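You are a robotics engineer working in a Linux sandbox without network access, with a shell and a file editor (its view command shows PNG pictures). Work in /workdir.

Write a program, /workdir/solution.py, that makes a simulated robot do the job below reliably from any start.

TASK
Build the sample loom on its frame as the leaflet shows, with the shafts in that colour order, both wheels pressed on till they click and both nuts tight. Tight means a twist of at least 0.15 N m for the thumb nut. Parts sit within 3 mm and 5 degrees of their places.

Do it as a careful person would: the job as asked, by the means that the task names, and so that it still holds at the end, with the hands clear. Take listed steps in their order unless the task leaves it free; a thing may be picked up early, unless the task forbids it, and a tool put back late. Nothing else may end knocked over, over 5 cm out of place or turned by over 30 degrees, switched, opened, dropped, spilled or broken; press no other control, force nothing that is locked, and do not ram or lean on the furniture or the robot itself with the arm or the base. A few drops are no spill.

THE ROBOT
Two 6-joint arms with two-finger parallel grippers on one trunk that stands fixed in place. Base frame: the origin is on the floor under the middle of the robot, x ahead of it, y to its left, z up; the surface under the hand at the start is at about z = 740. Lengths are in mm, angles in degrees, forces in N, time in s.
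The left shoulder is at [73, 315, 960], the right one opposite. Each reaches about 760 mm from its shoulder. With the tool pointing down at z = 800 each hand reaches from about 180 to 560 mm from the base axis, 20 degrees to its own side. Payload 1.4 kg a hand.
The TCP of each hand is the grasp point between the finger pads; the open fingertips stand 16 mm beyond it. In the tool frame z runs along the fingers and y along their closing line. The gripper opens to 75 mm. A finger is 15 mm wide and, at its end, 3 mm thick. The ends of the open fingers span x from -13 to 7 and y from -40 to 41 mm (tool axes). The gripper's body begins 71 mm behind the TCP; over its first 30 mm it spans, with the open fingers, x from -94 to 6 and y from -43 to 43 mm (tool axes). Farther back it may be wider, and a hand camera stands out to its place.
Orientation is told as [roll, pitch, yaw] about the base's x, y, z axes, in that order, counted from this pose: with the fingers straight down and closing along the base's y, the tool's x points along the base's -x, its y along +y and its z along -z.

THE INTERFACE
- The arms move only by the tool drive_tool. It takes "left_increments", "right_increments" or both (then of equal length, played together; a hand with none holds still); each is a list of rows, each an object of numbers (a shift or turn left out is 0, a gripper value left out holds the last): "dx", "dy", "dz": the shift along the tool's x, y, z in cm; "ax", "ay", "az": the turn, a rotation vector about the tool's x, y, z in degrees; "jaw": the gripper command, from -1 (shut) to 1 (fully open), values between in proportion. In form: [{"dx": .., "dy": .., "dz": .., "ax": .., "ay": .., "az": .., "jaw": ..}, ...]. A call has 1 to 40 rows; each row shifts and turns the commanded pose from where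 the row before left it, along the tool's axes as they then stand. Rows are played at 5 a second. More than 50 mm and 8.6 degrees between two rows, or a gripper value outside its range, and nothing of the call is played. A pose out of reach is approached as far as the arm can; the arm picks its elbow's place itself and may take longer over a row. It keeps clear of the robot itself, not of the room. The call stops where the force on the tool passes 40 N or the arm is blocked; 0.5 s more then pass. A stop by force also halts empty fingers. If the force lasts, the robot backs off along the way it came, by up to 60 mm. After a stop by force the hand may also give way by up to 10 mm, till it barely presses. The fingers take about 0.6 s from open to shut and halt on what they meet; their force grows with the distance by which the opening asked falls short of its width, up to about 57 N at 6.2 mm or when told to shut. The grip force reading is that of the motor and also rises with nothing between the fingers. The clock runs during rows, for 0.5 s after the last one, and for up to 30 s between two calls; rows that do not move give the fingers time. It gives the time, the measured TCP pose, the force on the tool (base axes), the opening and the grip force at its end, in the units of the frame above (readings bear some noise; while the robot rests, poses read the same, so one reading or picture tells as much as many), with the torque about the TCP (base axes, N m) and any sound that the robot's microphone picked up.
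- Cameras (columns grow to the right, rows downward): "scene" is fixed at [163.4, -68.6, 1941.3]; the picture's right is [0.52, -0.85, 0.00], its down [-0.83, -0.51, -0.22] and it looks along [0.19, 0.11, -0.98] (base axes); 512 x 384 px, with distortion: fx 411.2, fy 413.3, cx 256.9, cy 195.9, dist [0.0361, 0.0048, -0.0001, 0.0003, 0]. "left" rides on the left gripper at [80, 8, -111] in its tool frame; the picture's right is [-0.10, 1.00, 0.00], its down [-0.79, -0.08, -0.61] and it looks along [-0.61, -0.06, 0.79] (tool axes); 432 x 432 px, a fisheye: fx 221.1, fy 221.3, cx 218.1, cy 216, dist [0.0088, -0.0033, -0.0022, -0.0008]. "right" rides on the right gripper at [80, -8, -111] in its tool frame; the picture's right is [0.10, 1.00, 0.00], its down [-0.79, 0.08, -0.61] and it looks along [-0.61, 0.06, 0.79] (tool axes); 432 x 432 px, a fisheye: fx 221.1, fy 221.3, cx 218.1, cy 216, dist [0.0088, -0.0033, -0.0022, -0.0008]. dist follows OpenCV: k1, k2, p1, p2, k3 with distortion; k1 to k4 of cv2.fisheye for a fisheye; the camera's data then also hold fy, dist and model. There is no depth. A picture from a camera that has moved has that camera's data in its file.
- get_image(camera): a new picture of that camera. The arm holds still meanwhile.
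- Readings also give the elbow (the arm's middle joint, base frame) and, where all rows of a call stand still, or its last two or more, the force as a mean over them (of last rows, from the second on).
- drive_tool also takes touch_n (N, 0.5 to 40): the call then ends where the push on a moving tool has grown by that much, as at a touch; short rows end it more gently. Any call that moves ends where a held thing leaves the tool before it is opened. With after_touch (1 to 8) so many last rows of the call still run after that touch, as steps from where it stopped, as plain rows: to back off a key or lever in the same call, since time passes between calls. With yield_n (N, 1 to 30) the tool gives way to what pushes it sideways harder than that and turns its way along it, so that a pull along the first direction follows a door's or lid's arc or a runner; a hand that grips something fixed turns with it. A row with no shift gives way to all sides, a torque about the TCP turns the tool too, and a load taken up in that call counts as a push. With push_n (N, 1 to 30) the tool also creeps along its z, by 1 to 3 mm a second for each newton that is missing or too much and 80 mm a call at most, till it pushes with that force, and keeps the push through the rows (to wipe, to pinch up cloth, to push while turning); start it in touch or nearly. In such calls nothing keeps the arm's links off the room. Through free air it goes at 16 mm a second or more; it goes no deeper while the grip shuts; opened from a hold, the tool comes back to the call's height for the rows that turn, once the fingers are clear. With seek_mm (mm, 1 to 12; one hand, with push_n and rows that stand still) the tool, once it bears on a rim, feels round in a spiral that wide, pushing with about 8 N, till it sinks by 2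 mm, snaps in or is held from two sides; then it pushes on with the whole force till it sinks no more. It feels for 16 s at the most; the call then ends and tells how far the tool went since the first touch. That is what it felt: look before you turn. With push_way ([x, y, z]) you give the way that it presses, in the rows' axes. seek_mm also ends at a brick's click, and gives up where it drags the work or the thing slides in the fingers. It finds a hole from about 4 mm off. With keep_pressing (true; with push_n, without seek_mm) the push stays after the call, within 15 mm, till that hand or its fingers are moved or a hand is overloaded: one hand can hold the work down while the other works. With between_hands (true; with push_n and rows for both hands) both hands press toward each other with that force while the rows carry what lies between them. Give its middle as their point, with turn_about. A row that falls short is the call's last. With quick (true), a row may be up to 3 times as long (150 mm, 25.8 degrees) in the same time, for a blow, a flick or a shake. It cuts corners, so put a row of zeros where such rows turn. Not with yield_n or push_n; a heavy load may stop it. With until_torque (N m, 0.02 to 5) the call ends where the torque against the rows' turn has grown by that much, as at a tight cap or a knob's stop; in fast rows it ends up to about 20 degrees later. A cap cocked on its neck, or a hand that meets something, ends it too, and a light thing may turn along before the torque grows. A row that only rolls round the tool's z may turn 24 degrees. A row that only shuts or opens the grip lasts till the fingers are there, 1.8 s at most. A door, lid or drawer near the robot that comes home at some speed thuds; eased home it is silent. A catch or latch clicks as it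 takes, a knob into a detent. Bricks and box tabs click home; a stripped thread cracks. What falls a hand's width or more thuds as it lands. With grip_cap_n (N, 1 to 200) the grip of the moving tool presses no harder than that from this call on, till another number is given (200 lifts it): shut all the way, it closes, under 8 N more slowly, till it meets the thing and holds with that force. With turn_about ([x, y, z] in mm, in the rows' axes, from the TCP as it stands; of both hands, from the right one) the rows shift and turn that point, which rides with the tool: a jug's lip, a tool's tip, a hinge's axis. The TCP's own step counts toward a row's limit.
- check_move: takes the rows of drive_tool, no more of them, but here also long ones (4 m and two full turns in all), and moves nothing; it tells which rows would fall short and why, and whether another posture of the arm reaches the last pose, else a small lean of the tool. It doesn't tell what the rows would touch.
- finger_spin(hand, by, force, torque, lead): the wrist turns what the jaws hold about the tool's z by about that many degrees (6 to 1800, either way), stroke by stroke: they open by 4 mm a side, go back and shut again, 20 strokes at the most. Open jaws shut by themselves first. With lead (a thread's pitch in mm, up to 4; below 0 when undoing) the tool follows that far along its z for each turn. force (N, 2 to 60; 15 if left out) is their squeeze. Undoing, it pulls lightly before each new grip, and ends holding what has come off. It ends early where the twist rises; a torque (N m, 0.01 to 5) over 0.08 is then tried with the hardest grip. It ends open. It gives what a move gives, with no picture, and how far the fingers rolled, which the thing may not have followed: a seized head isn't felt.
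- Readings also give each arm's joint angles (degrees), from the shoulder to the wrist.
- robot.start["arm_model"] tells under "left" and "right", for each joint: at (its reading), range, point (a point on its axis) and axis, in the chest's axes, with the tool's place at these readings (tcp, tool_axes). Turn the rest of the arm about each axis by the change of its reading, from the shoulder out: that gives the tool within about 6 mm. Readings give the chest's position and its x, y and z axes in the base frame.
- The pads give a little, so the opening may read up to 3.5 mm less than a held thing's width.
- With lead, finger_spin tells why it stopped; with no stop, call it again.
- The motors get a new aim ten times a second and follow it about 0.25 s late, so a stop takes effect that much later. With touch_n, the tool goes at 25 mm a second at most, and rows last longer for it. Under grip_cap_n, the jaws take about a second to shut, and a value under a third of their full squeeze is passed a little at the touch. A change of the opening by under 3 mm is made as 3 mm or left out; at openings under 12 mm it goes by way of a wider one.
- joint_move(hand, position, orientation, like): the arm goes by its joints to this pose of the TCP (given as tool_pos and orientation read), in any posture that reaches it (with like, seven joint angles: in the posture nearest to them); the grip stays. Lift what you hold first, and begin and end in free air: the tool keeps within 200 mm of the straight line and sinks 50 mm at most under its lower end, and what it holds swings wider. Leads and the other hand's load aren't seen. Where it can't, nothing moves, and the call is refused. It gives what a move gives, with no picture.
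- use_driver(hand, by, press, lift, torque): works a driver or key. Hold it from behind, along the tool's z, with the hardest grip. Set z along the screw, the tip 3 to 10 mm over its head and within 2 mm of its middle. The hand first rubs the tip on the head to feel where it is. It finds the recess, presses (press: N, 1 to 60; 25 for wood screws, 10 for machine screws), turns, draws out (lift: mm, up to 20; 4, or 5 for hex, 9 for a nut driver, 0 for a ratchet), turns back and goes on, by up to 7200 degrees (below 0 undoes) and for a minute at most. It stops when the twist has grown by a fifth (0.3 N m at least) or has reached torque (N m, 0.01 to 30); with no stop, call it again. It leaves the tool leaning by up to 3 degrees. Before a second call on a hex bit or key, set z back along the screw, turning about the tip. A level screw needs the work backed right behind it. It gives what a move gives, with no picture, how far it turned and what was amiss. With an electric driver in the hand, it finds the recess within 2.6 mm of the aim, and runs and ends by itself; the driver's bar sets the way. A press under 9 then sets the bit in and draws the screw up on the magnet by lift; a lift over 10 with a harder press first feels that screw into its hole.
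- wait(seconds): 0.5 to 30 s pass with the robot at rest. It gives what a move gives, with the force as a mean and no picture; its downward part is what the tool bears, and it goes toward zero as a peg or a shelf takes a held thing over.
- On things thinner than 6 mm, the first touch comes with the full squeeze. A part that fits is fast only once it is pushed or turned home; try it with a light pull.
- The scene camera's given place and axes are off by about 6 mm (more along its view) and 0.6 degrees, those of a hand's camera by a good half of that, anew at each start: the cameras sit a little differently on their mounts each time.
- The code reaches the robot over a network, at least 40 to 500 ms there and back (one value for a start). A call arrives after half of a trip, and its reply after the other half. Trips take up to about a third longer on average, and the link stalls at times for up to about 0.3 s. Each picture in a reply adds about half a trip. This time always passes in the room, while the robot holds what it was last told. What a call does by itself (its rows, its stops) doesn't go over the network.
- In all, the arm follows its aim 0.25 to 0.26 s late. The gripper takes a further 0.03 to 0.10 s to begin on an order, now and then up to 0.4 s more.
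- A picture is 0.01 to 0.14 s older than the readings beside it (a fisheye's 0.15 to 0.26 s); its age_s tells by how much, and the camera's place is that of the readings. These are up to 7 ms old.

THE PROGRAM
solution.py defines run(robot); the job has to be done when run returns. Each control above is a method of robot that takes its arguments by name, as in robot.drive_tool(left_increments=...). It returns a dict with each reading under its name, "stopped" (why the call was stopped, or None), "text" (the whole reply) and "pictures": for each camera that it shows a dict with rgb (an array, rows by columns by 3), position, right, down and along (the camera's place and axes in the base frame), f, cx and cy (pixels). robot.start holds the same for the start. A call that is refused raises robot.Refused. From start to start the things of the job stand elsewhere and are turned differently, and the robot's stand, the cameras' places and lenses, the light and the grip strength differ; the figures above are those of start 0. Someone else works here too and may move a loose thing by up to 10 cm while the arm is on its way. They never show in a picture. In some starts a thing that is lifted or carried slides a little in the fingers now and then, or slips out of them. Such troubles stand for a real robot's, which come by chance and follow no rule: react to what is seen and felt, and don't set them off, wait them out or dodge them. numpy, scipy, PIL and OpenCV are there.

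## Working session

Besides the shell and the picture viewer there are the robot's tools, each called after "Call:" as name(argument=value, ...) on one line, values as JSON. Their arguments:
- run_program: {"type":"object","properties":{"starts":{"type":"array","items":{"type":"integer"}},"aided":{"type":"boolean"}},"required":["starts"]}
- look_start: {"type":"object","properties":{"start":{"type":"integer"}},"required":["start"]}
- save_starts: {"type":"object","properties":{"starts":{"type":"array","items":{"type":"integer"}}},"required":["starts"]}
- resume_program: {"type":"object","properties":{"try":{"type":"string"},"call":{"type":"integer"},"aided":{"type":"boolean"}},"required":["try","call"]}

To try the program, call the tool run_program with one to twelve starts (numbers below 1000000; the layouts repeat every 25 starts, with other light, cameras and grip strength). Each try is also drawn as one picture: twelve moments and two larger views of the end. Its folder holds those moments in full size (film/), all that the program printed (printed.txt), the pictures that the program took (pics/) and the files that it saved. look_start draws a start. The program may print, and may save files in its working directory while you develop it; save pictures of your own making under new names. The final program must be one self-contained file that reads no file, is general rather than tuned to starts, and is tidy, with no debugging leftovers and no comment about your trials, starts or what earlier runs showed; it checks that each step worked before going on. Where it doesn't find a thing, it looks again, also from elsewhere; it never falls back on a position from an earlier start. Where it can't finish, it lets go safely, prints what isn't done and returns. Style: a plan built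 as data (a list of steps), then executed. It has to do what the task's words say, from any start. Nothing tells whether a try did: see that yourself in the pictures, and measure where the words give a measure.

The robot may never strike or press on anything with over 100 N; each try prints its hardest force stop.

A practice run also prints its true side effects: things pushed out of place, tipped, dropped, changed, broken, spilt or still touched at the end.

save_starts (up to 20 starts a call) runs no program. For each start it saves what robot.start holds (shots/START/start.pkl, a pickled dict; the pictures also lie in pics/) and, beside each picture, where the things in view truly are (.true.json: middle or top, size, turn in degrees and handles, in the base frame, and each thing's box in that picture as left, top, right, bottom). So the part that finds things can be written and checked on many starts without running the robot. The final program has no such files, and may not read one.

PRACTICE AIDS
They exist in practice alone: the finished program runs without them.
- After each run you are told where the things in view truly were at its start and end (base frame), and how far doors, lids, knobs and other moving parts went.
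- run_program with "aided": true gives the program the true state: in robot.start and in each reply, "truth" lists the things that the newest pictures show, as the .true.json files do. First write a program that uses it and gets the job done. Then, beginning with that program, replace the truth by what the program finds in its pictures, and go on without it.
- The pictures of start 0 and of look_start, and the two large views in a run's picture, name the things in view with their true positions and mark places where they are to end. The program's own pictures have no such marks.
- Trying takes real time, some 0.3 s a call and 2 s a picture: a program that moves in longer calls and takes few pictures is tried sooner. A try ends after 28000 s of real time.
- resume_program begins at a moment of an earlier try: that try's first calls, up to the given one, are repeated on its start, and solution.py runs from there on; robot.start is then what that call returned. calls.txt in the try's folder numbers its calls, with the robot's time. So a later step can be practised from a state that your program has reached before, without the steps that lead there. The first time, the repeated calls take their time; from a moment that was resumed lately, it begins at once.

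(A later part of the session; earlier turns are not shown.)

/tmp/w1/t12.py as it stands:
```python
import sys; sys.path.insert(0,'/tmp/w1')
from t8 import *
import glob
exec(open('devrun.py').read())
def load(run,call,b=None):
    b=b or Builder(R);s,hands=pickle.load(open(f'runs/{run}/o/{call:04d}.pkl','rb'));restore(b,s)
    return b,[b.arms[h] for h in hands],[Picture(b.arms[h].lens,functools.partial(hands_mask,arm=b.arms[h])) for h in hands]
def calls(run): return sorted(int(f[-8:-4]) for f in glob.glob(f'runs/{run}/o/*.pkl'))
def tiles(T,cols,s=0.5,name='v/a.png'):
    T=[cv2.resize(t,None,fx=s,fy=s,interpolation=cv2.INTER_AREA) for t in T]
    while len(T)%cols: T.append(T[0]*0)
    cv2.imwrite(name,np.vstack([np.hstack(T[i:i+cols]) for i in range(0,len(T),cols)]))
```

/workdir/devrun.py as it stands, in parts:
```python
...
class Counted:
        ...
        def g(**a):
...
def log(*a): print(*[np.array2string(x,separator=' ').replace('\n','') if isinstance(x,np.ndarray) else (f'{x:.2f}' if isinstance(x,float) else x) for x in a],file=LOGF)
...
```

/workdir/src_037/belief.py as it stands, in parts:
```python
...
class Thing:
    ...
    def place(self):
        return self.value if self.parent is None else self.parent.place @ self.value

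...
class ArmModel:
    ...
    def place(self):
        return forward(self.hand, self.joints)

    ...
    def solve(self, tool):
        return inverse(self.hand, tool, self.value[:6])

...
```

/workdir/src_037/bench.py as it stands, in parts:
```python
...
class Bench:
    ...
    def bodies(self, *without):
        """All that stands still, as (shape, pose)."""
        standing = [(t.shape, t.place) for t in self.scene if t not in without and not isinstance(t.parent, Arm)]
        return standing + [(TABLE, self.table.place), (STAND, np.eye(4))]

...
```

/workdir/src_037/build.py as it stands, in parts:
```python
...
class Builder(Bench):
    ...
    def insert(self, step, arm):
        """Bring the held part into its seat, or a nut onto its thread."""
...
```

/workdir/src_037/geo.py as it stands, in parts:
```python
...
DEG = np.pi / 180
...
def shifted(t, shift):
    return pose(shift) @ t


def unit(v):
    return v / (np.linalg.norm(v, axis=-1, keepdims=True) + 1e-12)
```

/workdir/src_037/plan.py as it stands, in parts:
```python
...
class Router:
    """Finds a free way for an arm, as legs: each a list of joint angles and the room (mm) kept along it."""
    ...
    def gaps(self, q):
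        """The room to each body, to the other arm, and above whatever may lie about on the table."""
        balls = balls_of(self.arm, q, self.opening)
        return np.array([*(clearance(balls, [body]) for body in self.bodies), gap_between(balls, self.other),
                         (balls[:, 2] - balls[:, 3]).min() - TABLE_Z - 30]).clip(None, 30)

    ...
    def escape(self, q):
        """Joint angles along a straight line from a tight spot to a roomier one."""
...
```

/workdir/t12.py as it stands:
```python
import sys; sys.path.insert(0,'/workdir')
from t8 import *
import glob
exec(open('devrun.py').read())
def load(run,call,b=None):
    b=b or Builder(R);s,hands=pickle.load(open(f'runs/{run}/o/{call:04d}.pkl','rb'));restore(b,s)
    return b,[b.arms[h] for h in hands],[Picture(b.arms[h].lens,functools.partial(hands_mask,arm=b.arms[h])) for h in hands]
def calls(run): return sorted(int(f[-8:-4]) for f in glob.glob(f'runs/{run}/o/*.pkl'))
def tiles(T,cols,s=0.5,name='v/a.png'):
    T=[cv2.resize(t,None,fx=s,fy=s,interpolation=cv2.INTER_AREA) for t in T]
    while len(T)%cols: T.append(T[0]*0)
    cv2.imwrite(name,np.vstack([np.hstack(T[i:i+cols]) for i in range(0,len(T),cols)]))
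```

Call:
run_program(starts=[500,502,503,506,511,512,516,517,521,523])

```text
start 500: the program ran to its end; ended at 2716 s after 1343 calls; force stops 0; side effects: none; picture: runs/037_start500/film.png
truly, at the start (base frame, mm): heddle shaft middle [336.0, 327.0, 846.0], turned -90.0 degrees; heddle shaft middle [378.0, 327.0, 846.0], turned -90.0 degrees; heddle shaft middle [420.0, 327.0, 846.0], turned -90.0 degrees; heddle shaft middle [462.0, 327.0, 846.0], turned -90.0 degrees; reed middle [294.0, 327.0, 798.0], turned -90.0 degrees; castle post middle [540.0, 415.0, 848.0], turned -90.0 degrees; beater arm middle [540.0, 360.0, 818.0], turned -90.0 degrees; castle post middle [540.0, 250.0, 848.0], turned 90.0 degrees; beater arm middle [540.0, 305.0, 818.0], turned 90.0 degrees; apron roller middle [291.0, -337.0, 767.0], turned 180.0 degrees; cross beam middle [406.0, -330.0, 757.0], turned -90.0 degrees; apron roller middle [351.0, -337.0, 767.0], turned 180.0 degrees; cross beam middle [458.0, -330.0, 757.0], turned -90.0 degrees; beater cap middle [511.0, -330.0, 765.0], turned -90.0 degrees; castle top middle [584.0, -330.0, 764.0], turned -90.0 degrees; ratchet wheel middle [315.0, 187.0, 772.0], turned 0.0 degrees
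truly, at the end (base frame, mm): heddle shaft middle [423.0, 0.0, 909.0], turned -90.0 degrees; heddle shaft middle [441.0, 0.0, 909.0], turned -90.0 degrees; heddle shaft middle [459.0, 0.0, 909.0], turned -90.0 degrees; heddle shaft middle [477.0, 0.0, 909.0], turned -90.0 degrees; reed middle [423.0, 565.0, 744.0], turned -31.0 degrees; castle post middle [450.0, 113.0, 888.0], turned -91.0 degrees; beater arm middle [362.0, 113.0, 857.0], turned -90.0 degrees; castle post middle [450.0, -113.0, 888.0], turned 90.0 degrees; beater arm middle [362.0, -113.0, 857.0], turned 90.0 degrees; apron roller middle [319.0, -7.0, 798.0], turned 0.0 degrees; cross beam middle [283.0, 0.0, 849.0], turned -90.0 degrees; apron roller middle [540.0, -7.0, 798.0], turned 0.0 degrees; cross beam middle [581.0, 0.0, 849.0], turned 90.0 degrees; beater cap middle [511.0, -330.0, 765.0], turned -90.0 degrees; castle top middle [449.0, -1.0, 966.0], turned -90.0 degrees; ratchet wheel middle [319.0, -136.0, 798.0], turned 0.0 degrees
Trouble with the castle top: it slipped out of the right hand.
Trouble with the reed: it slipped out of the left hand.
Trouble with the reed: the right hand does not hold it.
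Trouble with the reed: the right hand does not hold it.
Trouble with the reed: the right hand does not hold it.
Trouble with the reed: the right hand does not hold it.
UNDONE {'reed': 'the right hand does not hold it', 'beater cap': 'not begun'}

start 502: the program ran to its end; ended at 3070 s after 1540 calls; force stops 0; side effects: none; picture: runs/037_start502/film.png
truly, at the start (base frame, mm): heddle shaft middle [375.0, 220.0, 846.0], turned -92.0 degrees; heddle shaft middle [417.0, 218.0, 846.0], turned -92.0 degrees; heddle shaft middle [459.0, 216.0, 846.0], turned -92.0 degrees; heddle shaft middle [501.0, 214.0, 846.0], turned -92.0 degrees; reed middle [333.0, 222.0, 798.0], turned -92.0 degrees; castle post middle [582.0, 299.0, 848.0], turned -92.0 degrees; beater arm middle [580.0, 244.0, 818.0], turned -92.0 degrees; castle post middle [575.0, 134.0, 848.0], turned 88.0 degrees; beater arm middle [578.0, 189.0, 818.0], turned 88.0 degrees; apron roller middle [341.0, -437.0, 767.0], turned 180.0 degrees; cross beam middle [456.0, -430.0, 757.0], turned -90.0 degrees; apron roller middle [401.0, -437.0, 767.0], turned 180.0 degrees; cross beam middle [508.0, -430.0, 757.0], turned -90.0 degrees; beater cap middle [561.0, -430.0, 765.0], turned -90.0 degrees; castle top middle [634.0, -430.0, 764.0], turned -90.0 degrees; ratchet wheel middle [348.0, 81.0, 772.0], turned -2.0 degrees
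truly, at the end (base frame, mm): heddle shaft middle [473.0, -101.0, 909.0], turned -90.0 degrees; heddle shaft middle [491.0, -100.0, 909.0], turned -90.0 degrees; heddle shaft middle [509.0, -100.0, 909.0], turned -90.0 degrees; heddle shaft middle [527.0, -101.0, 909.0], turned -90.0 degrees; reed middle [413.0, -99.0, 861.0], turned -90.0 degrees; castle post middle [500.0, 12.0, 888.0], turned -91.0 degrees; beater arm middle [412.0, 13.0, 857.0], turned -90.0 degrees; castle post middle [500.0, -213.0, 888.0], turned 90.0 degrees; beater arm middle [412.0, -213.0, 857.0], turned 90.0 degrees; apron roller middle [371.0, -107.0, 798.0], turned 0.0 degrees; cross beam middle [333.0, -100.0, 849.0], turned 90.0 degrees; apron roller middle [590.0, -107.0, 798.0], turned 0.0 degrees; cross beam middle [631.0, -101.0, 849.0], turned 90.0 degrees; beater cap middle [411.0, -99.0, 927.0], turned -90.0 degrees; castle top middle [501.0, -100.0, 966.0], turned -90.0 degrees; ratchet wheel middle [370.0, -236.0, 798.0], turned 0.0 degrees
Trouble with the front wheel: the jaws did not get round it.
Trouble with the right post: the jaws did not get round it.
Trouble with the reed: the jaws did not get round it.
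UNDONE {}

start 503: the program ran to its end; ended at 1297 s after 666 calls; force stops 0; side effects: sl heald green is still touched; picture: runs/037_start503/film.png
truly, at the start (base frame, mm): heddle shaft middle [326.0, 240.0, 846.0], turned -91.0 degrees; heddle shaft middle [368.0, 239.0, 846.0], turned -91.0 degrees; heddle shaft middle [410.0, 238.0, 846.0], turned -91.0 degrees; heddle shaft middle [452.0, 237.0, 846.0], turned -91.0 degrees; reed middle [284.0, 240.0, 798.0], turned -91.0 degrees; castle post middle [532.0, 324.0, 848.0], turned -91.0 degrees; beater arm middle [531.0, 269.0, 818.0], turned -91.0 degrees; castle post middle [529.0, 159.0, 848.0], turned 89.0 degrees; apron roller middle [289.0, -451.0, 767.0], turned 180.0 degrees; cross beam middle [404.0, -445.0, 757.0], turned -90.0 degrees; apron roller middle [349.0, -451.0, 767.0], turned 180.0 degrees; cross beam middle [456.0, -445.0, 757.0], turned -90.0 degrees; beater cap middle [509.0, -445.0, 765.0], turned -90.0 degrees; castle top middle [582.0, -445.0, 764.0], turned -90.0 degrees; ratchet wheel middle [303.0, 100.0, 772.0], turned -1.0 degrees; thumb nut middle [465.0, 97.0, 756.0], turned -91.0 degrees
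truly, at the end (base frame, mm): heddle shaft middle [326.0, 240.0, 846.0], turned -91.0 degrees; heddle shaft middle [368.0, 239.0, 846.0], turned -91.0 degrees; heddle shaft middle [411.0, 238.0, 892.0], turned -92.0 degrees; heddle shaft middle [478.0, -98.0, 909.0], turned -90.0 degrees; reed middle [284.0, 240.0, 798.0], turned -91.0 degrees; castle post middle [451.0, 14.0, 887.0], turned -90.0 degrees; beater arm middle [531.0, 269.0, 818.0], turned -91.0 degrees; castle post middle [451.0, -212.0, 887.0], turned 90.0 degrees; beater arm middle [530.0, 214.0, 818.0], turned 89.0 degrees; apron roller middle [321.0, -107.0, 798.0], turned -180.0 degrees; cross beam middle [285.0, -100.0, 849.0], turned 90.0 degrees; apron roller middle [541.0, -107.0, 798.0], turned 0.0 degrees; cross beam middle [582.0, -99.0, 849.0], turned -90.0 degrees; beater cap middle [509.0, -445.0, 765.0], turned -90.0 degrees; castle top middle [582.0, -445.0, 764.0], turned -90.0 degrees; ratchet wheel middle [322.0, -235.0, 798.0], turned 0.0 degrees
Trouble with the green shaft: found no free way for the left arm.
Trouble with the green shaft: found no free way for the left arm.
Trouble with the green shaft: found no free way for the left arm.
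Trouble with the green shaft: found no free way for the left arm.
Trouble with the green shaft: found no place to lay it down.
Trouble with the green shaft: found no place to lay it down.
Trouble with the green shaft: found no place to lay it down.
Trouble with the green shaft: found no place to lay it down.
UNDONE {'green shaft': 'found no free way for the left arm', 'yellow shaft': 'not begun', 'red shaft': 'not begun', 'castle top': 'not begun', 'right nut': 'not begun', 'left nut': 'not begun', 'left beater arm': 'not begun', 'right beater arm': 'not begun', 'reed': 'not begun', 'beater cap': 'not begun'}

start 506: the program ran to its end; ended at 3620 s after 1522 calls; force stops 0; side effects: none; picture: runs/037_start506/film.png
truly, at the start (base frame, mm): heddle shaft middle [324.0, 279.0, 846.0], turned -90.0 degrees; heddle shaft middle [366.0, 280.0, 846.0], turned -90.0 degrees; heddle shaft middle [408.0, 280.0, 846.0], turned -90.0 degrees; heddle shaft middle [450.0, 280.0, 846.0], turned -90.0 degrees; reed middle [282.0, 279.0, 798.0], turned -90.0 degrees; castle post middle [528.0, 369.0, 848.0], turned -90.0 degrees; beater arm middle [528.0, 314.0, 818.0], turned -90.0 degrees; castle post middle [529.0, 204.0, 848.0], turned 90.0 degrees; beater arm middle [528.0, 259.0, 818.0], turned 90.0 degrees; apron roller middle [291.0, -386.0, 767.0], turned -180.0 degrees; cross beam middle [406.0, -380.0, 757.0], turned -90.0 degrees; apron roller middle [351.0, -386.0, 767.0], turned -180.0 degrees; cross beam middle [469.0, -393.0, 757.0], turned 88.0 degrees; beater cap middle [511.0, -380.0, 765.0], turned -90.0 degrees; castle top middle [584.0, -380.0, 764.0], turned -90.0 degrees; ratchet wheel middle [304.0, 139.0, 772.0],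 turned 0.0 degrees
truly, at the end (base frame, mm): heddle shaft middle [423.0, -50.0, 909.0], turned -90.0 degrees; heddle shaft middle [441.0, -50.0, 909.0], turned -90.0 degrees; heddle shaft middle [459.0, -50.0, 909.0], turned -90.0 degrees; heddle shaft middle [477.0, -50.0, 909.0], turned -90.0 degrees; reed middle [362.0, -51.0, 861.0], turned -89.0 degrees; castle post middle [450.0, 63.0, 888.0], turned -90.0 degrees; beater arm middle [362.0, 63.0, 857.0], turned -90.0 degrees; castle post middle [450.0, -162.0, 888.0], turned 90.0 degrees; beater arm middle [362.0, -163.0, 857.0], turned 90.0 degrees; apron roller middle [320.0, -57.0, 798.0], turned 0.0 degrees; cross beam middle [283.0, -50.0, 849.0], turned 90.0 degrees; apron roller middle [540.0, -57.0, 798.0], turned 0.0 degrees; cross beam middle [581.0, -50.0, 849.0], turned 90.0 degrees; beater cap middle [512.0, -349.0, 762.0], turned -96.0 degrees; castle top middle [450.0, -50.0, 966.0], turned -89.0 degrees; ratchet wheel middle [320.0, -186.0, 798.0], turned 0.0 degrees
Trouble with the beater cap: it slipped out of the right hand.
Trouble with the beater cap: the right hand does not hold it.
Trouble with the beater cap: found no way to take hold of it.
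Trouble with the beater cap: the right hand does not hold it.
Trouble with the beater cap: the jaws did not get round it.
Trouble with the beater cap: the jaws did not get round it.
Trouble with the beater cap: found no way to take hold of it.
Trouble with the beater cap: found no way to take hold of it.
Trouble with the beater cap: found no way to take hold of it.
UNDONE {'beater cap': 'found no way to take hold of it'}

start 511: the program ran to its end; ended at 3075 s after 1565 calls; force stops 0; side effects: none; picture: runs/037_start511/film.png
truly, at the start (base frame, mm): heddle shaft middle [384.0, 174.0, 846.0], turned -91.0 degrees; heddle shaft middle [426.0, 174.0, 846.0], turned -91.0 degrees; heddle shaft middle [468.0, 173.0, 846.0], turned -91.0 degrees; heddle shaft middle [510.0, 173.0, 846.0], turned -91.0 degrees; reed middle [342.0, 174.0, 798.0], turned -91.0 degrees; castle post middle [589.0, 260.0, 848.0], turned -91.0 degrees; beater arm middle [588.0, 205.0, 818.0], turned -91.0 degrees; castle post middle [587.0, 95.0, 848.0], turned 89.0 degrees; beater arm middle [588.0, 150.0, 818.0], turned 89.0 degrees; apron roller middle [341.0, -486.0, 767.0], turned -180.0 degrees; cross beam middle [456.0, -480.0, 757.0], turned -90.0 degrees; apron roller middle [401.0, -486.0, 767.0], turned -180.0 degrees; cross beam middle [508.0, -480.0, 757.0], turned -90.0 degrees; beater cap middle [561.0, -480.0, 765.0], turned -90.0 degrees; castle top middle [634.0, -480.0, 764.0], turned -90.0 degrees; ratchet wheel middle [362.0, 34.0, 772.0], turned -1.0 degrees
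truly, at the end (base frame, mm): heddle shaft middle [474.0, -149.0, 909.0], turned -90.0 degrees; heddle shaft middle [492.0, -149.0, 909.0], turned -90.0 degrees; heddle shaft middle [510.0, -149.0, 909.0], turned -90.0 degrees; heddle shaft middle [528.0, -150.0, 909.0], turned -90.0 degrees; reed middle [413.0, -150.0, 861.0], turned -90.0 degrees; castle post middle [500.0, -37.0, 887.0], turned -90.0 degrees; beater arm middle [413.0, -37.0, 857.0], turned -90.0 degrees; castle post middle [501.0, -262.0, 887.0], turned 90.0 degrees; beater arm middle [413.0, -263.0, 857.0], turned 90.0 degrees; apron roller middle [371.0, -157.0, 798.0], turned -180.0 degrees; cross beam middle [334.0, -150.0, 849.0], turned 90.0 degrees; apron roller middle [590.0, -157.0, 798.0], turned 0.0 degrees; cross beam middle [631.0, -150.0, 849.0], turned 90.0 degrees; beater cap middle [413.0, -151.0, 927.0], turned 90.0 degrees; castle top middle [501.0, -149.0, 966.0], turned -90.0 degrees; ratchet wheel middle [371.0, -286.0, 798.0], turned 0.0 degrees
UNDONE {}

start 512: the program ran to its end; ended at 2045 s after 723 calls; force stops 0; side effects: none; picture: runs/037_start512/film.png
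truly, at the start (base frame, mm): heddle shaft middle [325.0, 130.0, 846.0], turned -88.0 degrees; heddle shaft middle [367.0, 131.0, 846.0], turned -88.0 degrees; heddle shaft middle [409.0, 133.0, 846.0], turned -88.0 degrees; heddle shaft middle [451.0, 134.0, 846.0], turned -88.0 degrees; reed middle [283.0, 128.0, 798.0], turned -88.0 degrees; castle post middle [526.0, 225.0, 848.0], turned -88.0 degrees; beater arm middle [528.0, 170.0, 818.0], turned -88.0 degrees; castle post middle [532.0, 60.0, 848.0], turned 92.0 degrees; beater arm middle [530.0, 115.0, 818.0], turned 92.0 degrees; apron roller middle [291.0, -537.0, 767.0], turned 180.0 degrees; cross beam middle [406.0, -530.0, 757.0], turned -90.0 degrees; apron roller middle [351.0, -537.0, 767.0], turned 180.0 degrees; cross beam middle [458.0, -530.0, 757.0], turned -90.0 degrees; beater cap middle [511.0, -530.0, 765.0], turned -90.0 degrees; castle top middle [584.0, -530.0, 764.0], turned -90.0 degrees; ratchet wheel middle [310.0, -11.0, 772.0], turned 2.0 degrees
truly, at the end (base frame, mm): heddle shaft middle [325.0, 130.0, 846.0], turned -88.0 degrees; heddle shaft middle [367.0, 131.0, 846.0], turned -88.0 degrees; heddle shaft middle [409.0, 133.0, 846.0], turned -88.0 degrees; heddle shaft middle [451.0, 134.0, 846.0], turned -88.0 degrees; reed middle [283.0, 128.0, 798.0], turned -88.0 degrees; castle post middle [526.0, 225.0, 848.0], turned -88.0 degrees; beater arm middle [528.0, 170.0, 818.0], turned -88.0 degrees; castle post middle [532.0, 60.0, 848.0], turned 92.0 degrees; beater arm middle [530.0, 115.0, 818.0], turned 92.0 degrees; apron roller middle [321.0, -207.0, 798.0], turned 180.0 degrees; cross beam middle [406.0, -530.0, 757.0], turned -90.0 degrees; apron roller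 middle [540.0, -207.0, 798.0], turned 0.0 degrees; cross beam middle [458.0, -530.0, 757.0], turned -90.0 degrees; beater cap middle [511.0, -530.0, 765.0], turned -90.0 degrees; castle top middle [584.0, -530.0, 764.0], turned -90.0 degrees; ratchet wheel middle [321.0, -336.0, 798.0], turned 0.0 degrees
Trouble with the back wheel: it slipped out of the right hand.
Trouble with the back wheel: did not find it.
Trouble with the back wheel: did not find it.
Trouble with the back wheel: did not find it.
Trouble with the back wheel: it did not click.
Trouble with the back wheel: it does not sit in its place.
Trouble with the back wheel: it did not click.
Trouble with the back wheel: it did not click.
Trouble with the back wheel: it did not click.
UNDONE {'back wheel': 'it did not click', 'back beam': 'not begun', 'front beam': 'not begun', 'left post': 'not begun', 'right post': 'not begun', 'blue shaft': 'not begun', 'green shaft': 'not begun', 'yellow shaft': 'not begun', 'red shaft': 'not begun', 'castle top': 'not begun', 'right nut': 'not begun', 'left nut': 'not begun', 'left beater arm': 'not begun', 'right beater arm': 'not begun', 'reed': 'not begun', 'beater cap': 'not begun'}

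start 516: the program ran to its end; ended at 2921 s after 1471 calls; force stops 0; side effects: none; picture: runs/037_start516/film.png
truly, at the start (base frame, mm): heddle shaft middle [324.0, 189.0, 846.0], turned -93.0 degrees; heddle shaft middle [366.0, 187.0, 846.0], turned -93.0 degrees; heddle shaft middle [408.0, 185.0, 846.0], turned -93.0 degrees; heddle shaft middle [450.0, 182.0, 846.0], turned -93.0 degrees; reed middle [282.0, 192.0, 798.0], turned -93.0 degrees; castle post middle [532.0, 266.0, 848.0], turned -93.0 degrees; beater arm middle [529.0, 211.0, 818.0], turned -93.0 degrees; castle post middle [523.0, 101.0, 848.0], turned 87.0 degrees; beater arm middle [526.0, 156.0, 818.0], turned 87.0 degrees; apron roller middle [291.0, -486.0, 767.0], turned -180.0 degrees; cross beam middle [406.0, -480.0, 757.0], turned -90.0 degrees; apron roller middle [351.0, -486.0, 767.0], turned -180.0 degrees; cross beam middle [458.0, -480.0, 757.0], turned -90.0 degrees; beater cap middle [511.0, -480.0, 765.0], turned -90.0 degrees; castle top middle [584.0, -480.0, 764.0], turned -90.0 degrees; ratchet wheel middle [296.0, 51.0, 772.0], turned -3.0 degrees
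truly, at the end (base frame, mm): heddle shaft middle [423.0, -150.0, 909.0], turned -90.0 degrees; heddle shaft middle [441.0, -150.0, 909.0], turned -90.0 degrees; heddle shaft middle [459.0, -150.0, 909.0], turned -90.0 degrees; heddle shaft middle [477.0, -150.0, 909.0], turned -90.0 degrees; reed middle [363.0, -151.0, 861.0], turned -90.0 degrees; castle post middle [450.0, -37.0, 888.0], turned -90.0 degrees; beater arm middle [362.0, -37.0, 857.0], turned -89.0 degrees; castle post middle [451.0, -263.0, 888.0], turned 90.0 degrees; beater arm middle [362.0, -263.0, 857.0], turned 90.0 degrees; apron roller middle [320.0, -157.0, 798.0], turned -180.0 degrees; cross beam middle [283.0, -150.0, 849.0], turned -90.0 degrees; apron roller middle [540.0, -157.0, 798.0], turned 0.0 degrees; cross beam middle [581.0, -150.0, 849.0], turned -90.0 degrees; beater cap middle [363.0, -150.0, 927.0], turned 90.0 degrees; castle top middle [450.0, -150.0, 966.0], turned -89.0 degrees; ratchet wheel middle [320.0, -286.0, 798.0], turned -180.0 degrees
Trouble with the front beam: it is not where it was.
Trouble with the front beam: found no way to take hold of it.
Trouble with the blue shaft: the jaws did not get round it.
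Trouble with the blue shaft: the jaws did not get round it.
Trouble with the right nut: something held up the right arm.
Trouble with the reed: the jaws did not get round it.
UNDONE {}

start 517: the program ran to its end; ended at 2878 s after 1437 calls; force stops 0; side effects: none; picture: runs/037_start517/film.png
truly, at the start (base frame, mm): heddle shaft middle [404.0, 210.0, 846.0], turned -90.0 degrees; heddle shaft middle [446.0, 210.0, 846.0], turned -90.0 degrees; heddle shaft middle [488.0, 210.0, 846.0], turned -90.0 degrees; heddle shaft middle [530.0, 210.0, 846.0], turned -90.0 degrees; reed middle [362.0, 209.0, 798.0], turned -90.0 degrees; castle post middle [608.0, 298.0, 848.0], turned -90.0 degrees; beater arm middle [608.0, 243.0, 818.0], turned -90.0 degrees; castle post middle [608.0, 133.0, 848.0], turned 90.0 degrees; beater arm middle [608.0, 188.0, 818.0], turned 90.0 degrees; apron roller middle [337.0, -442.0, 767.0], turned 179.0 degrees; cross beam middle [452.0, -437.0, 757.0], turned -91.0 degrees; apron roller middle [397.0, -443.0, 767.0], turned 179.0 degrees; cross beam middle [517.0, -441.0, 757.0], turned -89.0 degrees; beater cap middle [557.0, -438.0, 765.0], turned -91.0 degrees; castle top middle [630.0, -439.0, 764.0], turned -91.0 degrees; ratchet wheel middle [384.0, 69.0, 772.0], turned 0.0 degrees
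truly, at the end (base frame, mm): heddle shaft middle [473.0, -100.0, 909.0], turned -90.0 degrees; heddle shaft middle [491.0, -100.0, 909.0], turned -90.0 degrees; heddle shaft middle [509.0, -100.0, 909.0], turned -90.0 degrees; heddle shaft middle [527.0, -100.0, 909.0], turned -90.0 degrees; reed middle [412.0, -99.0, 861.0], turned -90.0 degrees; castle post middle [500.0, 13.0, 887.0], turned -91.0 degrees; beater arm middle [412.0, 13.0, 857.0], turned -90.0 degrees; castle post middle [500.0, -213.0, 887.0], turned 90.0 degrees; beater arm middle [412.0, -213.0, 857.0], turned 91.0 degrees; apron roller middle [370.0, -107.0, 798.0], turned 0.0 degrees; cross beam middle [333.0, -101.0, 849.0], turned 90.0 degrees; apron roller middle [590.0, -107.0, 798.0], turned 0.0 degrees; cross beam middle [630.0, -100.0, 849.0], turned -90.0 degrees; beater cap middle [411.0, -100.0, 927.0], turned -90.0 degrees; castle top middle [500.0, -99.0, 966.0], turned -90.0 degrees; ratchet wheel middle [370.0, -236.0, 798.0], turned 0.0 degrees
UNDONE {}

start 521: the program ran to its end; ended at 2785 s after 1383 calls; force stops 0; side effects: none; picture: runs/037_start521/film.png
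truly, at the start (base frame, mm): heddle shaft middle [334.0, 172.0, 846.0], turned -90.0 degrees; heddle shaft middle [376.0, 172.0, 846.0], turned -90.0 degrees; heddle shaft middle [418.0, 172.0, 846.0], turned -90.0 degrees; heddle shaft middle [460.0, 172.0, 846.0], turned -90.0 degrees; reed middle [292.0, 172.0, 798.0], turned -90.0 degrees; castle post middle [538.0, 261.0, 848.0], turned -90.0 degrees; beater arm middle [538.0, 206.0, 818.0], turned -90.0 degrees; castle post middle [538.0, 96.0, 848.0], turned 90.0 degrees; beater arm middle [538.0, 151.0, 818.0], turned 90.0 degrees; apron roller middle [291.0, -486.0, 767.0], turned -180.0 degrees; cross beam middle [406.0, -480.0, 757.0], turned -90.0 degrees; apron roller middle [351.0, -486.0, 767.0], turned -180.0 degrees; cross beam middle [458.0, -480.0, 757.0], turned -90.0 degrees; beater cap middle [511.0, -480.0, 765.0], turned -90.0 degrees; castle top middle [670.0, -460.0, 756.0], turned -5.0 degrees; ratchet wheel middle [314.0, 32.0, 772.0], turned 0.0 degrees
truly, at the end (base frame, mm): heddle shaft middle [423.0, -150.0, 909.0], turned -90.0 degrees; heddle shaft middle [441.0, -150.0, 909.0], turned -90.0 degrees; heddle shaft middle [459.0, -150.0, 909.0], turned -90.0 degrees; heddle shaft middle [477.0, -150.0, 909.0], turned -90.0 degrees; reed middle [362.0, -151.0, 861.0], turned -90.0 degrees; castle post middle [450.0, -37.0, 888.0], turned -90.0 degrees; beater arm middle [362.0, -37.0, 857.0], turned -90.0 degrees; castle post middle [450.0, -263.0, 888.0], turned 90.0 degrees; beater arm middle [363.0, -263.0, 857.0], turned 90.0 degrees; apron roller middle [320.0, -157.0, 798.0], turned -180.0 degrees; cross beam middle [283.0, -151.0, 849.0], turned 90.0 degrees; apron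 roller middle [540.0, -157.0, 798.0], turned 0.0 degrees; cross beam middle [581.0, -150.0, 849.0], turned -90.0 degrees; beater cap middle [363.0, -150.0, 927.0], turned 90.0 degrees; castle top middle [450.0, -150.0, 966.0], turned 91.0 degrees; ratchet wheel middle [321.0, -286.0, 798.0], turned 0.0 degrees
Trouble with the back wheel: it is not where it was.
UNDONE {}

start 523: the program ran to its end; ended at 2833 s after 1367 calls; force stops 0; side effects: none; picture: runs/037_start523/film.png
truly, at the start (base frame, mm): heddle shaft middle [381.0, 220.0, 846.0], turned -90.0 degrees; heddle shaft middle [423.0, 219.0, 846.0], turned -90.0 degrees; heddle shaft middle [465.0, 219.0, 846.0], turned -90.0 degrees; heddle shaft middle [507.0, 219.0, 846.0], turned -90.0 degrees; reed middle [339.0, 220.0, 798.0], turned -90.0 degrees; castle post middle [586.0, 307.0, 848.0], turned -90.0 degrees; beater arm middle [585.0, 252.0, 818.0], turned -90.0 degrees; castle post middle [585.0, 142.0, 848.0], turned 90.0 degrees; beater arm middle [585.0, 197.0, 818.0], turned 90.0 degrees; apron roller middle [341.0, -437.0, 767.0], turned 180.0 degrees; cross beam middle [456.0, -430.0, 757.0], turned -90.0 degrees; apron roller middle [401.0, -437.0, 767.0], turned 180.0 degrees; cross beam middle [508.0, -430.0, 757.0], turned -90.0 degrees; beater cap middle [561.0, -430.0, 765.0], turned -90.0 degrees; castle top middle [634.0, -430.0, 764.0], turned -90.0 degrees; ratchet wheel middle [360.0, 80.0, 772.0], turned 0.0 degrees
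truly, at the end (base frame, mm): heddle shaft middle [473.0, -101.0, 909.0], turned -90.0 degrees; heddle shaft middle [491.0, -101.0, 909.0], turned -90.0 degrees; heddle shaft middle [509.0, -100.0, 909.0], turned -90.0 degrees; heddle shaft middle [527.0, -100.0, 909.0], turned -90.0 degrees; reed middle [412.0, -101.0, 861.0], turned -90.0 degrees; castle post middle [500.0, 12.0, 888.0], turned -90.0 degrees; beater arm middle [412.0, 13.0, 857.0], turned -89.0 degrees; castle post middle [500.0, -213.0, 888.0], turned 90.0 degrees; beater arm middle [412.0, -213.0, 857.0], turned 90.0 degrees; apron roller middle [370.0, -107.0, 798.0], turned 0.0 degrees; cross beam middle [333.0, -100.0, 849.0], turned 90.0 degrees; apron roller middle [590.0, -107.0, 798.0], turned 0.0 degrees; cross beam middle [631.0, -100.0, 849.0], turned 90.0 degrees; beater cap middle [412.0, -100.0, 927.0], turned -90.0 degrees; castle top middle [500.0, -101.0, 966.0], turned -89.0 degrees; ratchet wheel middle [370.0, -236.0, 798.0], turned 0.0 degrees
UNDONE {}
```

```bash
cd /workdir; f(){ awk -v p="=== $2" 'index($0,p){f=1} f' runs/037_start$1/log.txt | grep -v -e '>> jump' -e '^ *[~^ ]*$' -e 'out \[0. 0. 0.\]' -e UNDONE | sed 's/  */ /g; s/\. / /g' | cut -c1-$3; }; echo 503; f 503 "green shaft" 150 | head -14; echo 500; f 500 reed 150 | tail -n +8| grep -v "found reed" | head -60; echo 506; f 506 "beater cap" 150 | grep -v "found cap" | head -70; echo 512; f 512 "back wheel" 130 | grep -v "found wheel" | head -70
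cat > /tmp/b.py <<'E'
import sys; sys.path.insert(0,'/workdir')
from t12 import *
import re,plan
b=Builder(R)
run='037_start503'
L=[l for l in open('runs/'+run+'/log.txt').read().split('\n') if 'UNDONE' not in l]
k=[i for i,l in enumerate(L) if 'no free way' in l][0];c=int(L[k].split()[0]);n=[x for x in calls(run) if x<=c][-1];load(run,n,b);a=b.arms['left']
r=Router(a,b.bodies(),None,b.rng);g=r.gaps(a.joints);print(n,c,a.q/DEG,a.place[:3,3],g[g<30],[(b.scene+['table','stand','other','low'])[i] if i>=len(b.scene)-1 and 0 else i-len(g) for i in np.flatnonzero(g<30)],[t.kind for t in b.scene if not isinstance(t.parent,Arm)])
tool=a.place
for way in unit(np.array([Z, Z - tool[:3, 2], -tool[:3, 2], Z - 0.5 * X, Z - X])):
    print(way,[(d,round(float(a.solve(shifted(tool,way*d))[1])),r.gaps(a.solve(shifted(tool,way*d))[0])[g<30].round().tolist()) for d in (12,24,48,72,96)])
print(len(r.escape(a.joints)))
E
timeout 20 python3 /tmp/b.py | sed 's/  */ /g'
```

```text
503
=== green shaft call 625 t 1163 real 2025 cpu 158 joi 23/26/18 dri 318/1374/1017 wai 118/183/127 get 166/219/0
 625 1163s chain left c=1.7 p=[ 0 97 93.] z=[ 0 -0.3 -0.9] y=[-1 0 0.] | right c=1.1 p=[ 0 -22 173.] z=[ 0.9 0 -0.3] y=[0 1 0.] |
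 634 1182s look green 1 share 0.74 seen 33 
 637 1186s look green 1 share 0.67 seen 90 
 638 1191s closing [0.2 1.3 0.6 0 0.1 0.1] [ 0 0.2 -0.3 0.2 -0.2 -0.1]
 642 1195s look green 1 share 0.87 seen 88 
 642 1195s chain left c=0.0 p=[-0 98 92.] z=[-0 -0.4 -0.9] y=[-1 0 0.] | right c=1.1 p=[ -0 -22 173.] z=[ 0.9 0 -0.5] y=[0 1 0.] |
 642 1195s TROUBLE found no free way for the left arm
 645 1207s look green 1 share 0.87 seen 81 
 645 1207s chain left c=0.0 p=[-1 97 92.] z=[-0 -0.4 -0.9] y=[-1 -0 0.] | right c=1.8 p=[ -1 -22 173.] z=[ 0.8 0 -0.6] y=[0 1 0.] |
 645 1207s TROUBLE found no free way for the left arm
 648 1219s look green 1 share 0.89 seen 83 
 648 1219s chain left c=0.0 p=[-1 97 92.] z=[-0 -0.4 -0.9] y=[-1 -0 0.] | right c=1.2 p=[ 0 -22 173.] z=[ 0.9 0 -0.3] y=[0 1 0.] |
 648 1219s TROUBLE found no free way for the left arm
500
 >> drive_tool heard: thud
 >> stopped drive_tool stopped in row 10 (left hand): the held thing left the tool; the commanded pose is now the measured one
1195 2373s TROUBLE it slipped out of the left hand
1214 2421s look reed 1 share 0.28 seen 188 
1232 2498s look reed 1 share 0.84 seen 117 SLID [-16.1 -2.6 16.3]
1232 2498s chain left c=105.3 p=[ 14 102 37.] z=[-0.7 0 0.7] y=[ 0 -1 0.] |
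1235 2509s look reed 1 share 0.66 seen 146 
1238 2512s look reed 1 share 0.66 seen 130 
1239 2517s closing [-3 1.8 -2.2 -0.3 -0.3 0.5] [ 0.1 0.1 -0.3 0.4 0.1 0.2]
1242 2526s closing [-2.9 4.2 -2.3 -0.8 -0.5 0.5] [ 0.1 0.1 -0.2 0.2 0 0.1]
1245 2534s closing [-1.1 0 -4.7 -0.2 0.1 0.2] [ 0.1 0 -0 0.1 0.1 -0 ]
1249 2539s look reed 1 share 0.73 seen 90 
1249 2539s chain left c=0.0 p=[ 17 102 34.] z=[-0.7 -0 0.7] y=[ 0 -1 0.] | right c=8.1 p=[ 0 51 95.] z=[-0 -0.3 -0.9] y=[ 1 -0 0.] |
1255 2551s look reed 1 share 0.90 seen 58 WIDE
1259 2557s look reed 2 share 0.54 seen 98 
1261 2559s look reed 1 share 0.35 seen 69 
1264 2564s look reed 1 share 0.43 seen 89 
1265 2569s closing [ 0.2 -2.5 -1.2 0 0 0.5] [ 0.1 -0.1 -0.2 0.1 -0 -0.2]
1266 2570s TROUBLE the right hand does not hold it
1267 2572s out [ 0 -0 -32.] -3.07
1271 2576s look reed 1 share 0.96 seen 25 
1271 2576s chain left c=0.0 p=[ 23 102 50.] z=[-0.5 -0 0.9] y=[ 0 -1 -0.] | right c=7.9 p=[ 0 6 95.] z=[-0 -0.3 -0.9] y=[ 1 -0 0.] |
1275 2585s look reed 1 share 0.91 seen 35 
1280 2592s look reed 2 share 0.57 seen 140 SLID [10.9 -0 -1.3]
1282 2594s look reed 1 share 0.48 seen 62 
1285 2599s look reed 1 share 0.33 seen 63 
1286 2604s closing [ 0.5 0.2 -0.4 0 0 0.2] [ 0.1 -0 0 -0.3 0.2 -0.2]
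1287 2605s TROUBLE the right hand does not hold it
1288 2606s out [ -0 -0 -32.] -3.95
1292 2611s look reed 1 share 0.96 seen 22 
1292 2611s chain left c=0.0 p=[ 25 102 47.] z=[-0.4 -0 0.9] y=[ 0 -1 -0.] | right c=9.0 p=[ 0 51 95.] z=[-0 -0.3 -0.9] y=[ 1 -0 0.] |
1296 2619s look reed 1 share 0.97 seen 35 
1300 2624s look reed 2 share 0.73 seen 103 WIDE
1302 2626s look reed 1 share 0.63 seen 78 
1305 2632s look reed 1 share 0.25 seen 65 
1306 2636s closing [-0 0.7 0.3 0.4 -0 0.2] [ 0.1 0 -0.2 0.1 0.3 -0.3]
1307 2638s TROUBLE the right hand does not hold it
1308 2639s out [ -0 -0 -32.] -3.32
1312 2643s look reed 1 share 0.96 seen 24 
1312 2643s chain left c=0.0 p=[ 27 101 58.] z=[-0.4 -0 0.9] y=[ 0 -1 -0.] | right c=7.9 p=[ 0 51 95.] z=[-0 -0.3 -0.9] y=[ 1 -0 0.] |
1317 2652s look reed 1 share 0.97 seen 30 
1321 2658s look reed 2 share 0.57 seen 118 
1323 2660s look reed 1 share 0.49 seen 94 
1326 2665s look reed 1 share 0.28 seen 74 
1327 2670s closing [0.6 0.5 0.2 0.2 0.1 0.3] [ 0.1 -0 -0.3 0.2 0.2 -0.3]
1328 2671s TROUBLE the right hand does not hold it
1329 2672s out [ -0 -0 -32.] -3.55
1333 2677s look reed 1 share 0.96 seen 26 
 >> drive_tool heard: thud
=== end call 1343 t 2716 real 5046 cpu 321 joi 53/57/45 dri 790/3862/2425 wai 213/342/246 get 287/403/0
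506
=== beater cap call 1323 t 3066 real 5611 cpu 262 joi 50/76/59 dri 758/4162/2684 wai 214/442/323 get 301/588/0
1323 3066s chain right c=11.6 p=[ 0 -2 19.] z=[ 0 0 -1.] y=[-1 0 0.] |
1331 3092s look cap 1 share 0.82 seen 79 
1334 3098s look cap 1 share 0.78 seen 71 
1335 3103s closing [-0.7 0.8 0.4 -0.1 0.1 0.1] [-0 0.2 -0.4 0.3 0.1 0 ]
1339 3109s look cap 1 share 0.66 seen 35 
1339 3109s chain right c=0.0 p=[ 0 -2 19.] z=[ 0 -0 -1.] y=[-1 0 -0.] |
 >> drive_tool heard: thud
 >> stopped drive_tool stopped in row 5 (right hand): the held thing left the tool; the commanded pose is now the measured one
1342 3119s TROUBLE it slipped out of the right hand
1348 3130s look cap 1 share 0.33 seen 104 
1351 3138s look cap 1 share 0.24 seen 111 
1357 3152s look cap 1 share 0.61 seen 62 SLID [ 2.5 1.4 -12.7]
1357 3152s chain right c=7.9 p=[ 0 58 22.] z=[ 0 0 -1.] y=[-1 0 0.] | left c=9.4 p=[ -0 -100 7.] z=[ 0 1 -0.2] y=[-1 0 0.] |
1361 3166s look cap 1 share 0.56 seen 60 WIDE
1364 3172s look cap 1 share 0.48 seen 58 
1365 3178s closing [0.3 0.2 1 0.1 0.1 0.2] [-0 -0 -0.1 0.1 -0.2 -0.1]
1366 3180s TROUBLE the right hand does not hold it
1367 3182s out [ 0 0 -32.] -5.64
1373 3195s look cap 1 share 0.43 seen 94 
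1376 3204s look cap 1 share 0.42 seen 90 
1379 3211s look cap 1 share 0.33 seen 110 
1382 3219s look cap 1 share 0.47 seen 97 
1389 3242s look cap 1 share 0.66 seen 74 WIDE
1389 3242s TROUBLE found no way to take hold of it
1392 3253s look cap 1 share 0.51 seen 68 
1395 3260s look cap 1 share 0.33 seen 98 
1398 3266s look cap 1 share 0.34 seen 113 
1404 3286s look cap 1 share 0.31 seen 89 
1420 3344s look cap 1 share 0.46 seen 162 
1423 3350s look cap 1 share 0.63 seen 47 
1423 3350s chain right c=16.9 p=[ -0 -92 19.] z=[ 0 0 -1.] y=[ 1 -0 0.] |
1426 3358s look cap 1 share 0.57 seen 52 
1429 3364s look cap 1 share 0.57 seen 46 
1430 3370s closing [-0.3 0.4 -0.4 -0.3 -0.3 0.1] [ 0.1 -0.1 0.3 -0.2 0.2 0.1]
1431 3371s TROUBLE the right hand does not hold it
1432 3373s out [ -0 0 -32.] -6.42
1438 3386s look cap 1 share 0.49 seen 61 
1441 3392s look cap 1 share 0.44 seen 119 WIDE
1444 3399s look cap 1 share 0.57 seen 135 WIDE
1444 3399s chain right c=18.5 p=[ 0 -32 22.] z=[ 0 0 -1.] y=[-1 0 0.] |
1447 3408s look cap 1 share 0.50 seen 86 
1450 3413s look cap 1 share 0.46 seen 67 
1451 3419s closing [ 1.2 -11.1 -10.9 1.8 0.2 -0.1] [ 0.1 -0.1 0.2 0 -0 0 ]
1454 3430s closing [ 0.4 -9.2 -3.9 1.8 -0 -0.1] [ 0.1 -0.2 0.4 -0.3 -0.1 0.1]
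1457 3441s closing [ 0.5 -9.8 -3.8 1.8 -0 -0.2] [ 0.1 0 -0.2 0.4 -0.1 0.1]
1459 3447s TROUBLE the jaws did not get round it
1460 3449s out [ -0 -0 -24.] -4.10
1466 3460s look cap 1 share 0.48 seen 67 WIDE
1469 3467s look cap 1 share 0.44 seen 116 WIDE
1472 3474s look cap 1 share 0.60 seen 151 WIDE
1472 3474s chain right c=16.8 p=[ 0 5 21.] z=[ 0 -0.2 -1 ] y=[1 0 0.] |
1477 3489s look cap 1 share 0.55 seen 88 
1480 3495s look cap 1 share 0.51 seen 81 
1481 3500s closing [ 0.1 9.9 -8.5 -1.6 0.7 0 ] [-0 -0 0 0.1 -0.2 -0 ]
1484 3511s closing [ 0.2 5.5 -4.3 -1 -0.1 -0.2] [ 0 0 0 -0 -0 -0.1]
1487 3522s closing [-1.7 5.2 -4 -1 0 0 ] [ 0.2 0.2 -0 0.2 0.1 0.1]
1489 3528s TROUBLE the jaws did not get round it
1490 3530s out [ -0 0 -24.] -5.35
1495 3539s look cap 1 share 0.34 seen 160 WIDE
1498 3544s look cap 1 share 0.42 seen 56 
1501 3550s look cap 1 share 0.26 seen 106 
1510 3575s look cap 1 share 0.67 seen 82 
1510 3575s TROUBLE found no way to take hold of it
1513 3590s look cap 1 share 0.46 seen 92 
1516 3596s look cap 1 share 0.81 seen 56 
1516 3596s TROUBLE found no way to take hold of it
1520 3608s look cap 1 share 0.75 seen 72 
1520 3608s TROUBLE found no way to take hold of it
=== end call 1522 t 3620 real 6334 cpu 376 joi 59/87/69 dri 858/4623/3162 wai 259/506/388 get 346/660/0
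512
=== back wheel call 249 t 534 real 1028 cpu 85 joi 10/13/10 dri 119/642/458 wai 51/100/67 get 69/128/0
 249 534s chain right c=7.8 p=[ -0 -11 6.] z=[ 0 0.6 -0.8] y=[-1 0 -0.] |
 255 546s look wheel 1 share 0.00 seen 0 
 260 557s look wheel 2 share 0.64 seen 41 
 264 563s look wheel 2 share 0.63 seen 41 
 265 568s closing [-0.3 -0.4 0.4 -0 0 -0.2] [-0 -0.1 0.2 -0.1 -0.1 0 ]
 269 574s look wheel 1 share 0.59 seen 21 WIDE
 269 574s chain right c=0.0 p=[ 0 -10 6.] z=[ 0 0.7 -0.7] y=[-1 0 -0.] |
 >> stopped drive_tool stopped in row 6 (right hand): the held thing left the tool; the commanded pose is now the measured one
 275 592s TROUBLE it slipped out of the right hand
 320 709s look wheel 1 share 0.16 seen 49 
 343 848s TROUBLE did not find it
 397 1091s TROUBLE did not find it
 424 1197s look wheel 1 share 0.33 seen 38 
 427 1202s look wheel 1 share 0.37 seen 34 
 457 1375s TROUBLE did not find it
 466 1418s look wheel 1 share 0.13 seen 44 
 473 1435s look wheel 1 share 0.14 seen 29 
 486 1474s look wheel 1 share 0.57 seen 38 
 486 1474s chain right c=1.7 p=[ 5 2 -1.] z=[-0.6 -0.8 0.2] y=[0.3 0 1 ] |
 489 1502s look wheel 1 share 0.67 seen 26 
 492 1508s look wheel 1 share 0.55 seen 16 
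 493 1513s closing [ 0.4 -0.9 0.2 0.1 0.1 -0.2] [ 0 0.1 0 0.2 0 -0.1]
 497 1520s look wheel 1 share 0.81 seen 17 
 497 1520s chain
 509 1577s look wheel 1 share 0.81 seen 45 
 509 1577s chain right c=6.7 p=[ 5 2 -1.] z=[-1 0 0.3] y=[-0.3 0 -1 ] |
 514 1589s look wheel 1 share 0.84 seen 53 
 517 1594s look wheel 1 share 0.81 seen 55 
 518 1599s closing [-1.5 -2.1 0.4 0.2 -0.1 0.3] [ 0.1 0.2 -0.3 0.2 0.1 0 ]
 522 1604s look wheel 1 share 0.63 seen 30 
 522 1604s chain right c=0.0 p=[ 5 2 -1.] z=[-1 0 0.3] y=[-0.3 0 -1 ] |
 527 1612s look wheel 1 share 0.63 seen 24 
 534 1630s look wheel 2 share 0.46 seen 39 
 534 1630s at [[-1.3 0 -2.2]] [21.1] [ 0 -0 -0.3 0.3 0.1 0.1]
 538 1635s look wheel 2 share 0.48 seen 40 
 538 1635s at [[-0.9 0 -0.3]] [20.7] [ 0 -0.1 -0.1 -0 0 0.1]
 539 1641s entered [[ 0 0 -1.8]] [4.3] 5
 540 1642s glided [[-2.1 0 -3 ]] [0.2]
 543 1643s look wheel 2 share 0.46 seen 9 
 543 1643s at [[-1.9 0 -3 ]] [1.1] [ 0 -0.1 -0.1 -0 0 0.1]
 545 1647s out [ 0 0 -64.] -7.96
 549 1652s look wheel 2 share 0.17 seen 38 
 549 1652s seated? [[-1.9 0 -3.5]] [1.3] 38.54 0.17
 557 1671s look wheel 1 share 0.52 seen 18 WIDE
 557 1671s seated? [[-3.5 0 -3.8]] [2.1] 18.39 0.52
 557 1671s chain right c=2.5 p=[24 9 9.] z=[-0.9 0.3 -0.2] y=[0.3 1 0.1] |
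 560 1678s look wheel 1 share 0.23 seen 48 WIDE
 563 1683s look wheel 1 share 0.18 seen 48 
 564 1689s closing [ 0.4 0.2 0.3 -0.1 0.1 -0.2] [ 0 0 -0.1 0.4 -0 -0 ]
 565 1695s pinch 35.80 1.00
 566 1696s pinch 29.80 27.90
 567 1697s pinch 29.80 34.30
 569 1700s out [ -0 -0 -40.] -5.19
 570 1703s TROUBLE it did not click
 574 1710s look wheel 1 share 0.21 seen 51 
 574 1710s seated? [[ 0.2 0 -0.6]] [0.] 51.37 0.21
 577 1715s look wheel 1 share 0.18 seen 28 
 577 1715s seated? [[ 0.2 0 -0.6]] [-0.] 28.32 0.18
 581 1721s look wheel 1 share 0.19 seen 48 
 581 1721s seated? [[ 0.2 0 -0.6]] [0.] 48.89 0.19
 581 1721s TROUBLE it does not sit in its place
 590 1748s look wheel 1 share 0.75 seen 42 
 590 1748s chain right c=8.8 p=[10 -2 3.] z=[-1 0.2 -0.3] y=[ 0.3 0 -1 ] |
 593 1756s look wheel 1 share 0.66 seen 8 
 599 1769s look wheel 2 share 0.59 seen 9 
 603 1775s look wheel 2 share 0.44 seen 5 
 605 1784s closing [-0.5 2.3 -0.4 -0.2 -0.2 0.1] [ 0.1 0.1 -0.4 0.1 0.2 0.1]
 609 1792s look wheel 1 share 0.67 seen 33 
 609 1792s chain right c=0.0 p=[11 -2 3.] z=[-0.9 0.2 -0.3] y=[ 0.3 -0 -1 ] |
642 642 [-20. 30.3 93.4 65.1 72.2 65.2] [411. 335.8 884. ] [16.2 29.7 20.5] [np.int64(-16), np.int64(-13), np.int64(-1)] ['frame', 'tray', 'roller', 'roller', 'beam', 'beam', 'cap', 'leaflet', 'rack', 'reed', 'red', 'yellow', 'blue', 'post', 'post', 'arm', 'arm', 'wheel', 'wheel', 'top']
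[0. 0. 1.] [(12, 21, [28.0, 30.0, 30.0]), (24, 18, [30.0, 28.0, 30.0]), (48, 13, [30.0, 28.0, 30.0]), (72, 8, [30.0, 29.0, 30.0]), (96, 3, [30.0, 29.0, 30.0])]
[0. 0.2 1. ] [(12, 20, [28.0, 30.0, 30.0]), (24, 18, [30.0, 28.0, 30.0]), (48, 13, [30.0, 28.0, 30.0]), (72, 7, [30.0, 30.0, 30.0]), (96, 1, [30.0, 30.0, 30.0])]
[0. 0.3 0.9] [(12, 20, [27.0, 30.0, 30.0]), (24, 18, [30.0, 29.0, 30.0]), (48, 12, [30.0, 29.0, 30.0]), (72, 7, [30.0, 30.0, 30.0]), (96, 1, [30.0, 30.0, 30.0])]
[-0.4 0. 0.9] [(12, 21, [27.0, 24.0, 30.0]), (24, 20, [30.0, 18.0, 30.0]), (48, 16, [30.0, 6.0, 30.0]), (72, 12, [30.0, -3.0, 30.0]), (96, 8, [30.0, -4.0, 30.0])]
[-0.7 0. 0.7] [(12, 22, [25.0, 21.0, 29.0]), (24, 21, [30.0, 12.0, 30.0]), (48, 19, [30.0, -6.0, 30.0]), (72, 16, [30.0, 0.0, 30.0]), (96, 13, [30.0, 20.0, 30.0])]
2
```

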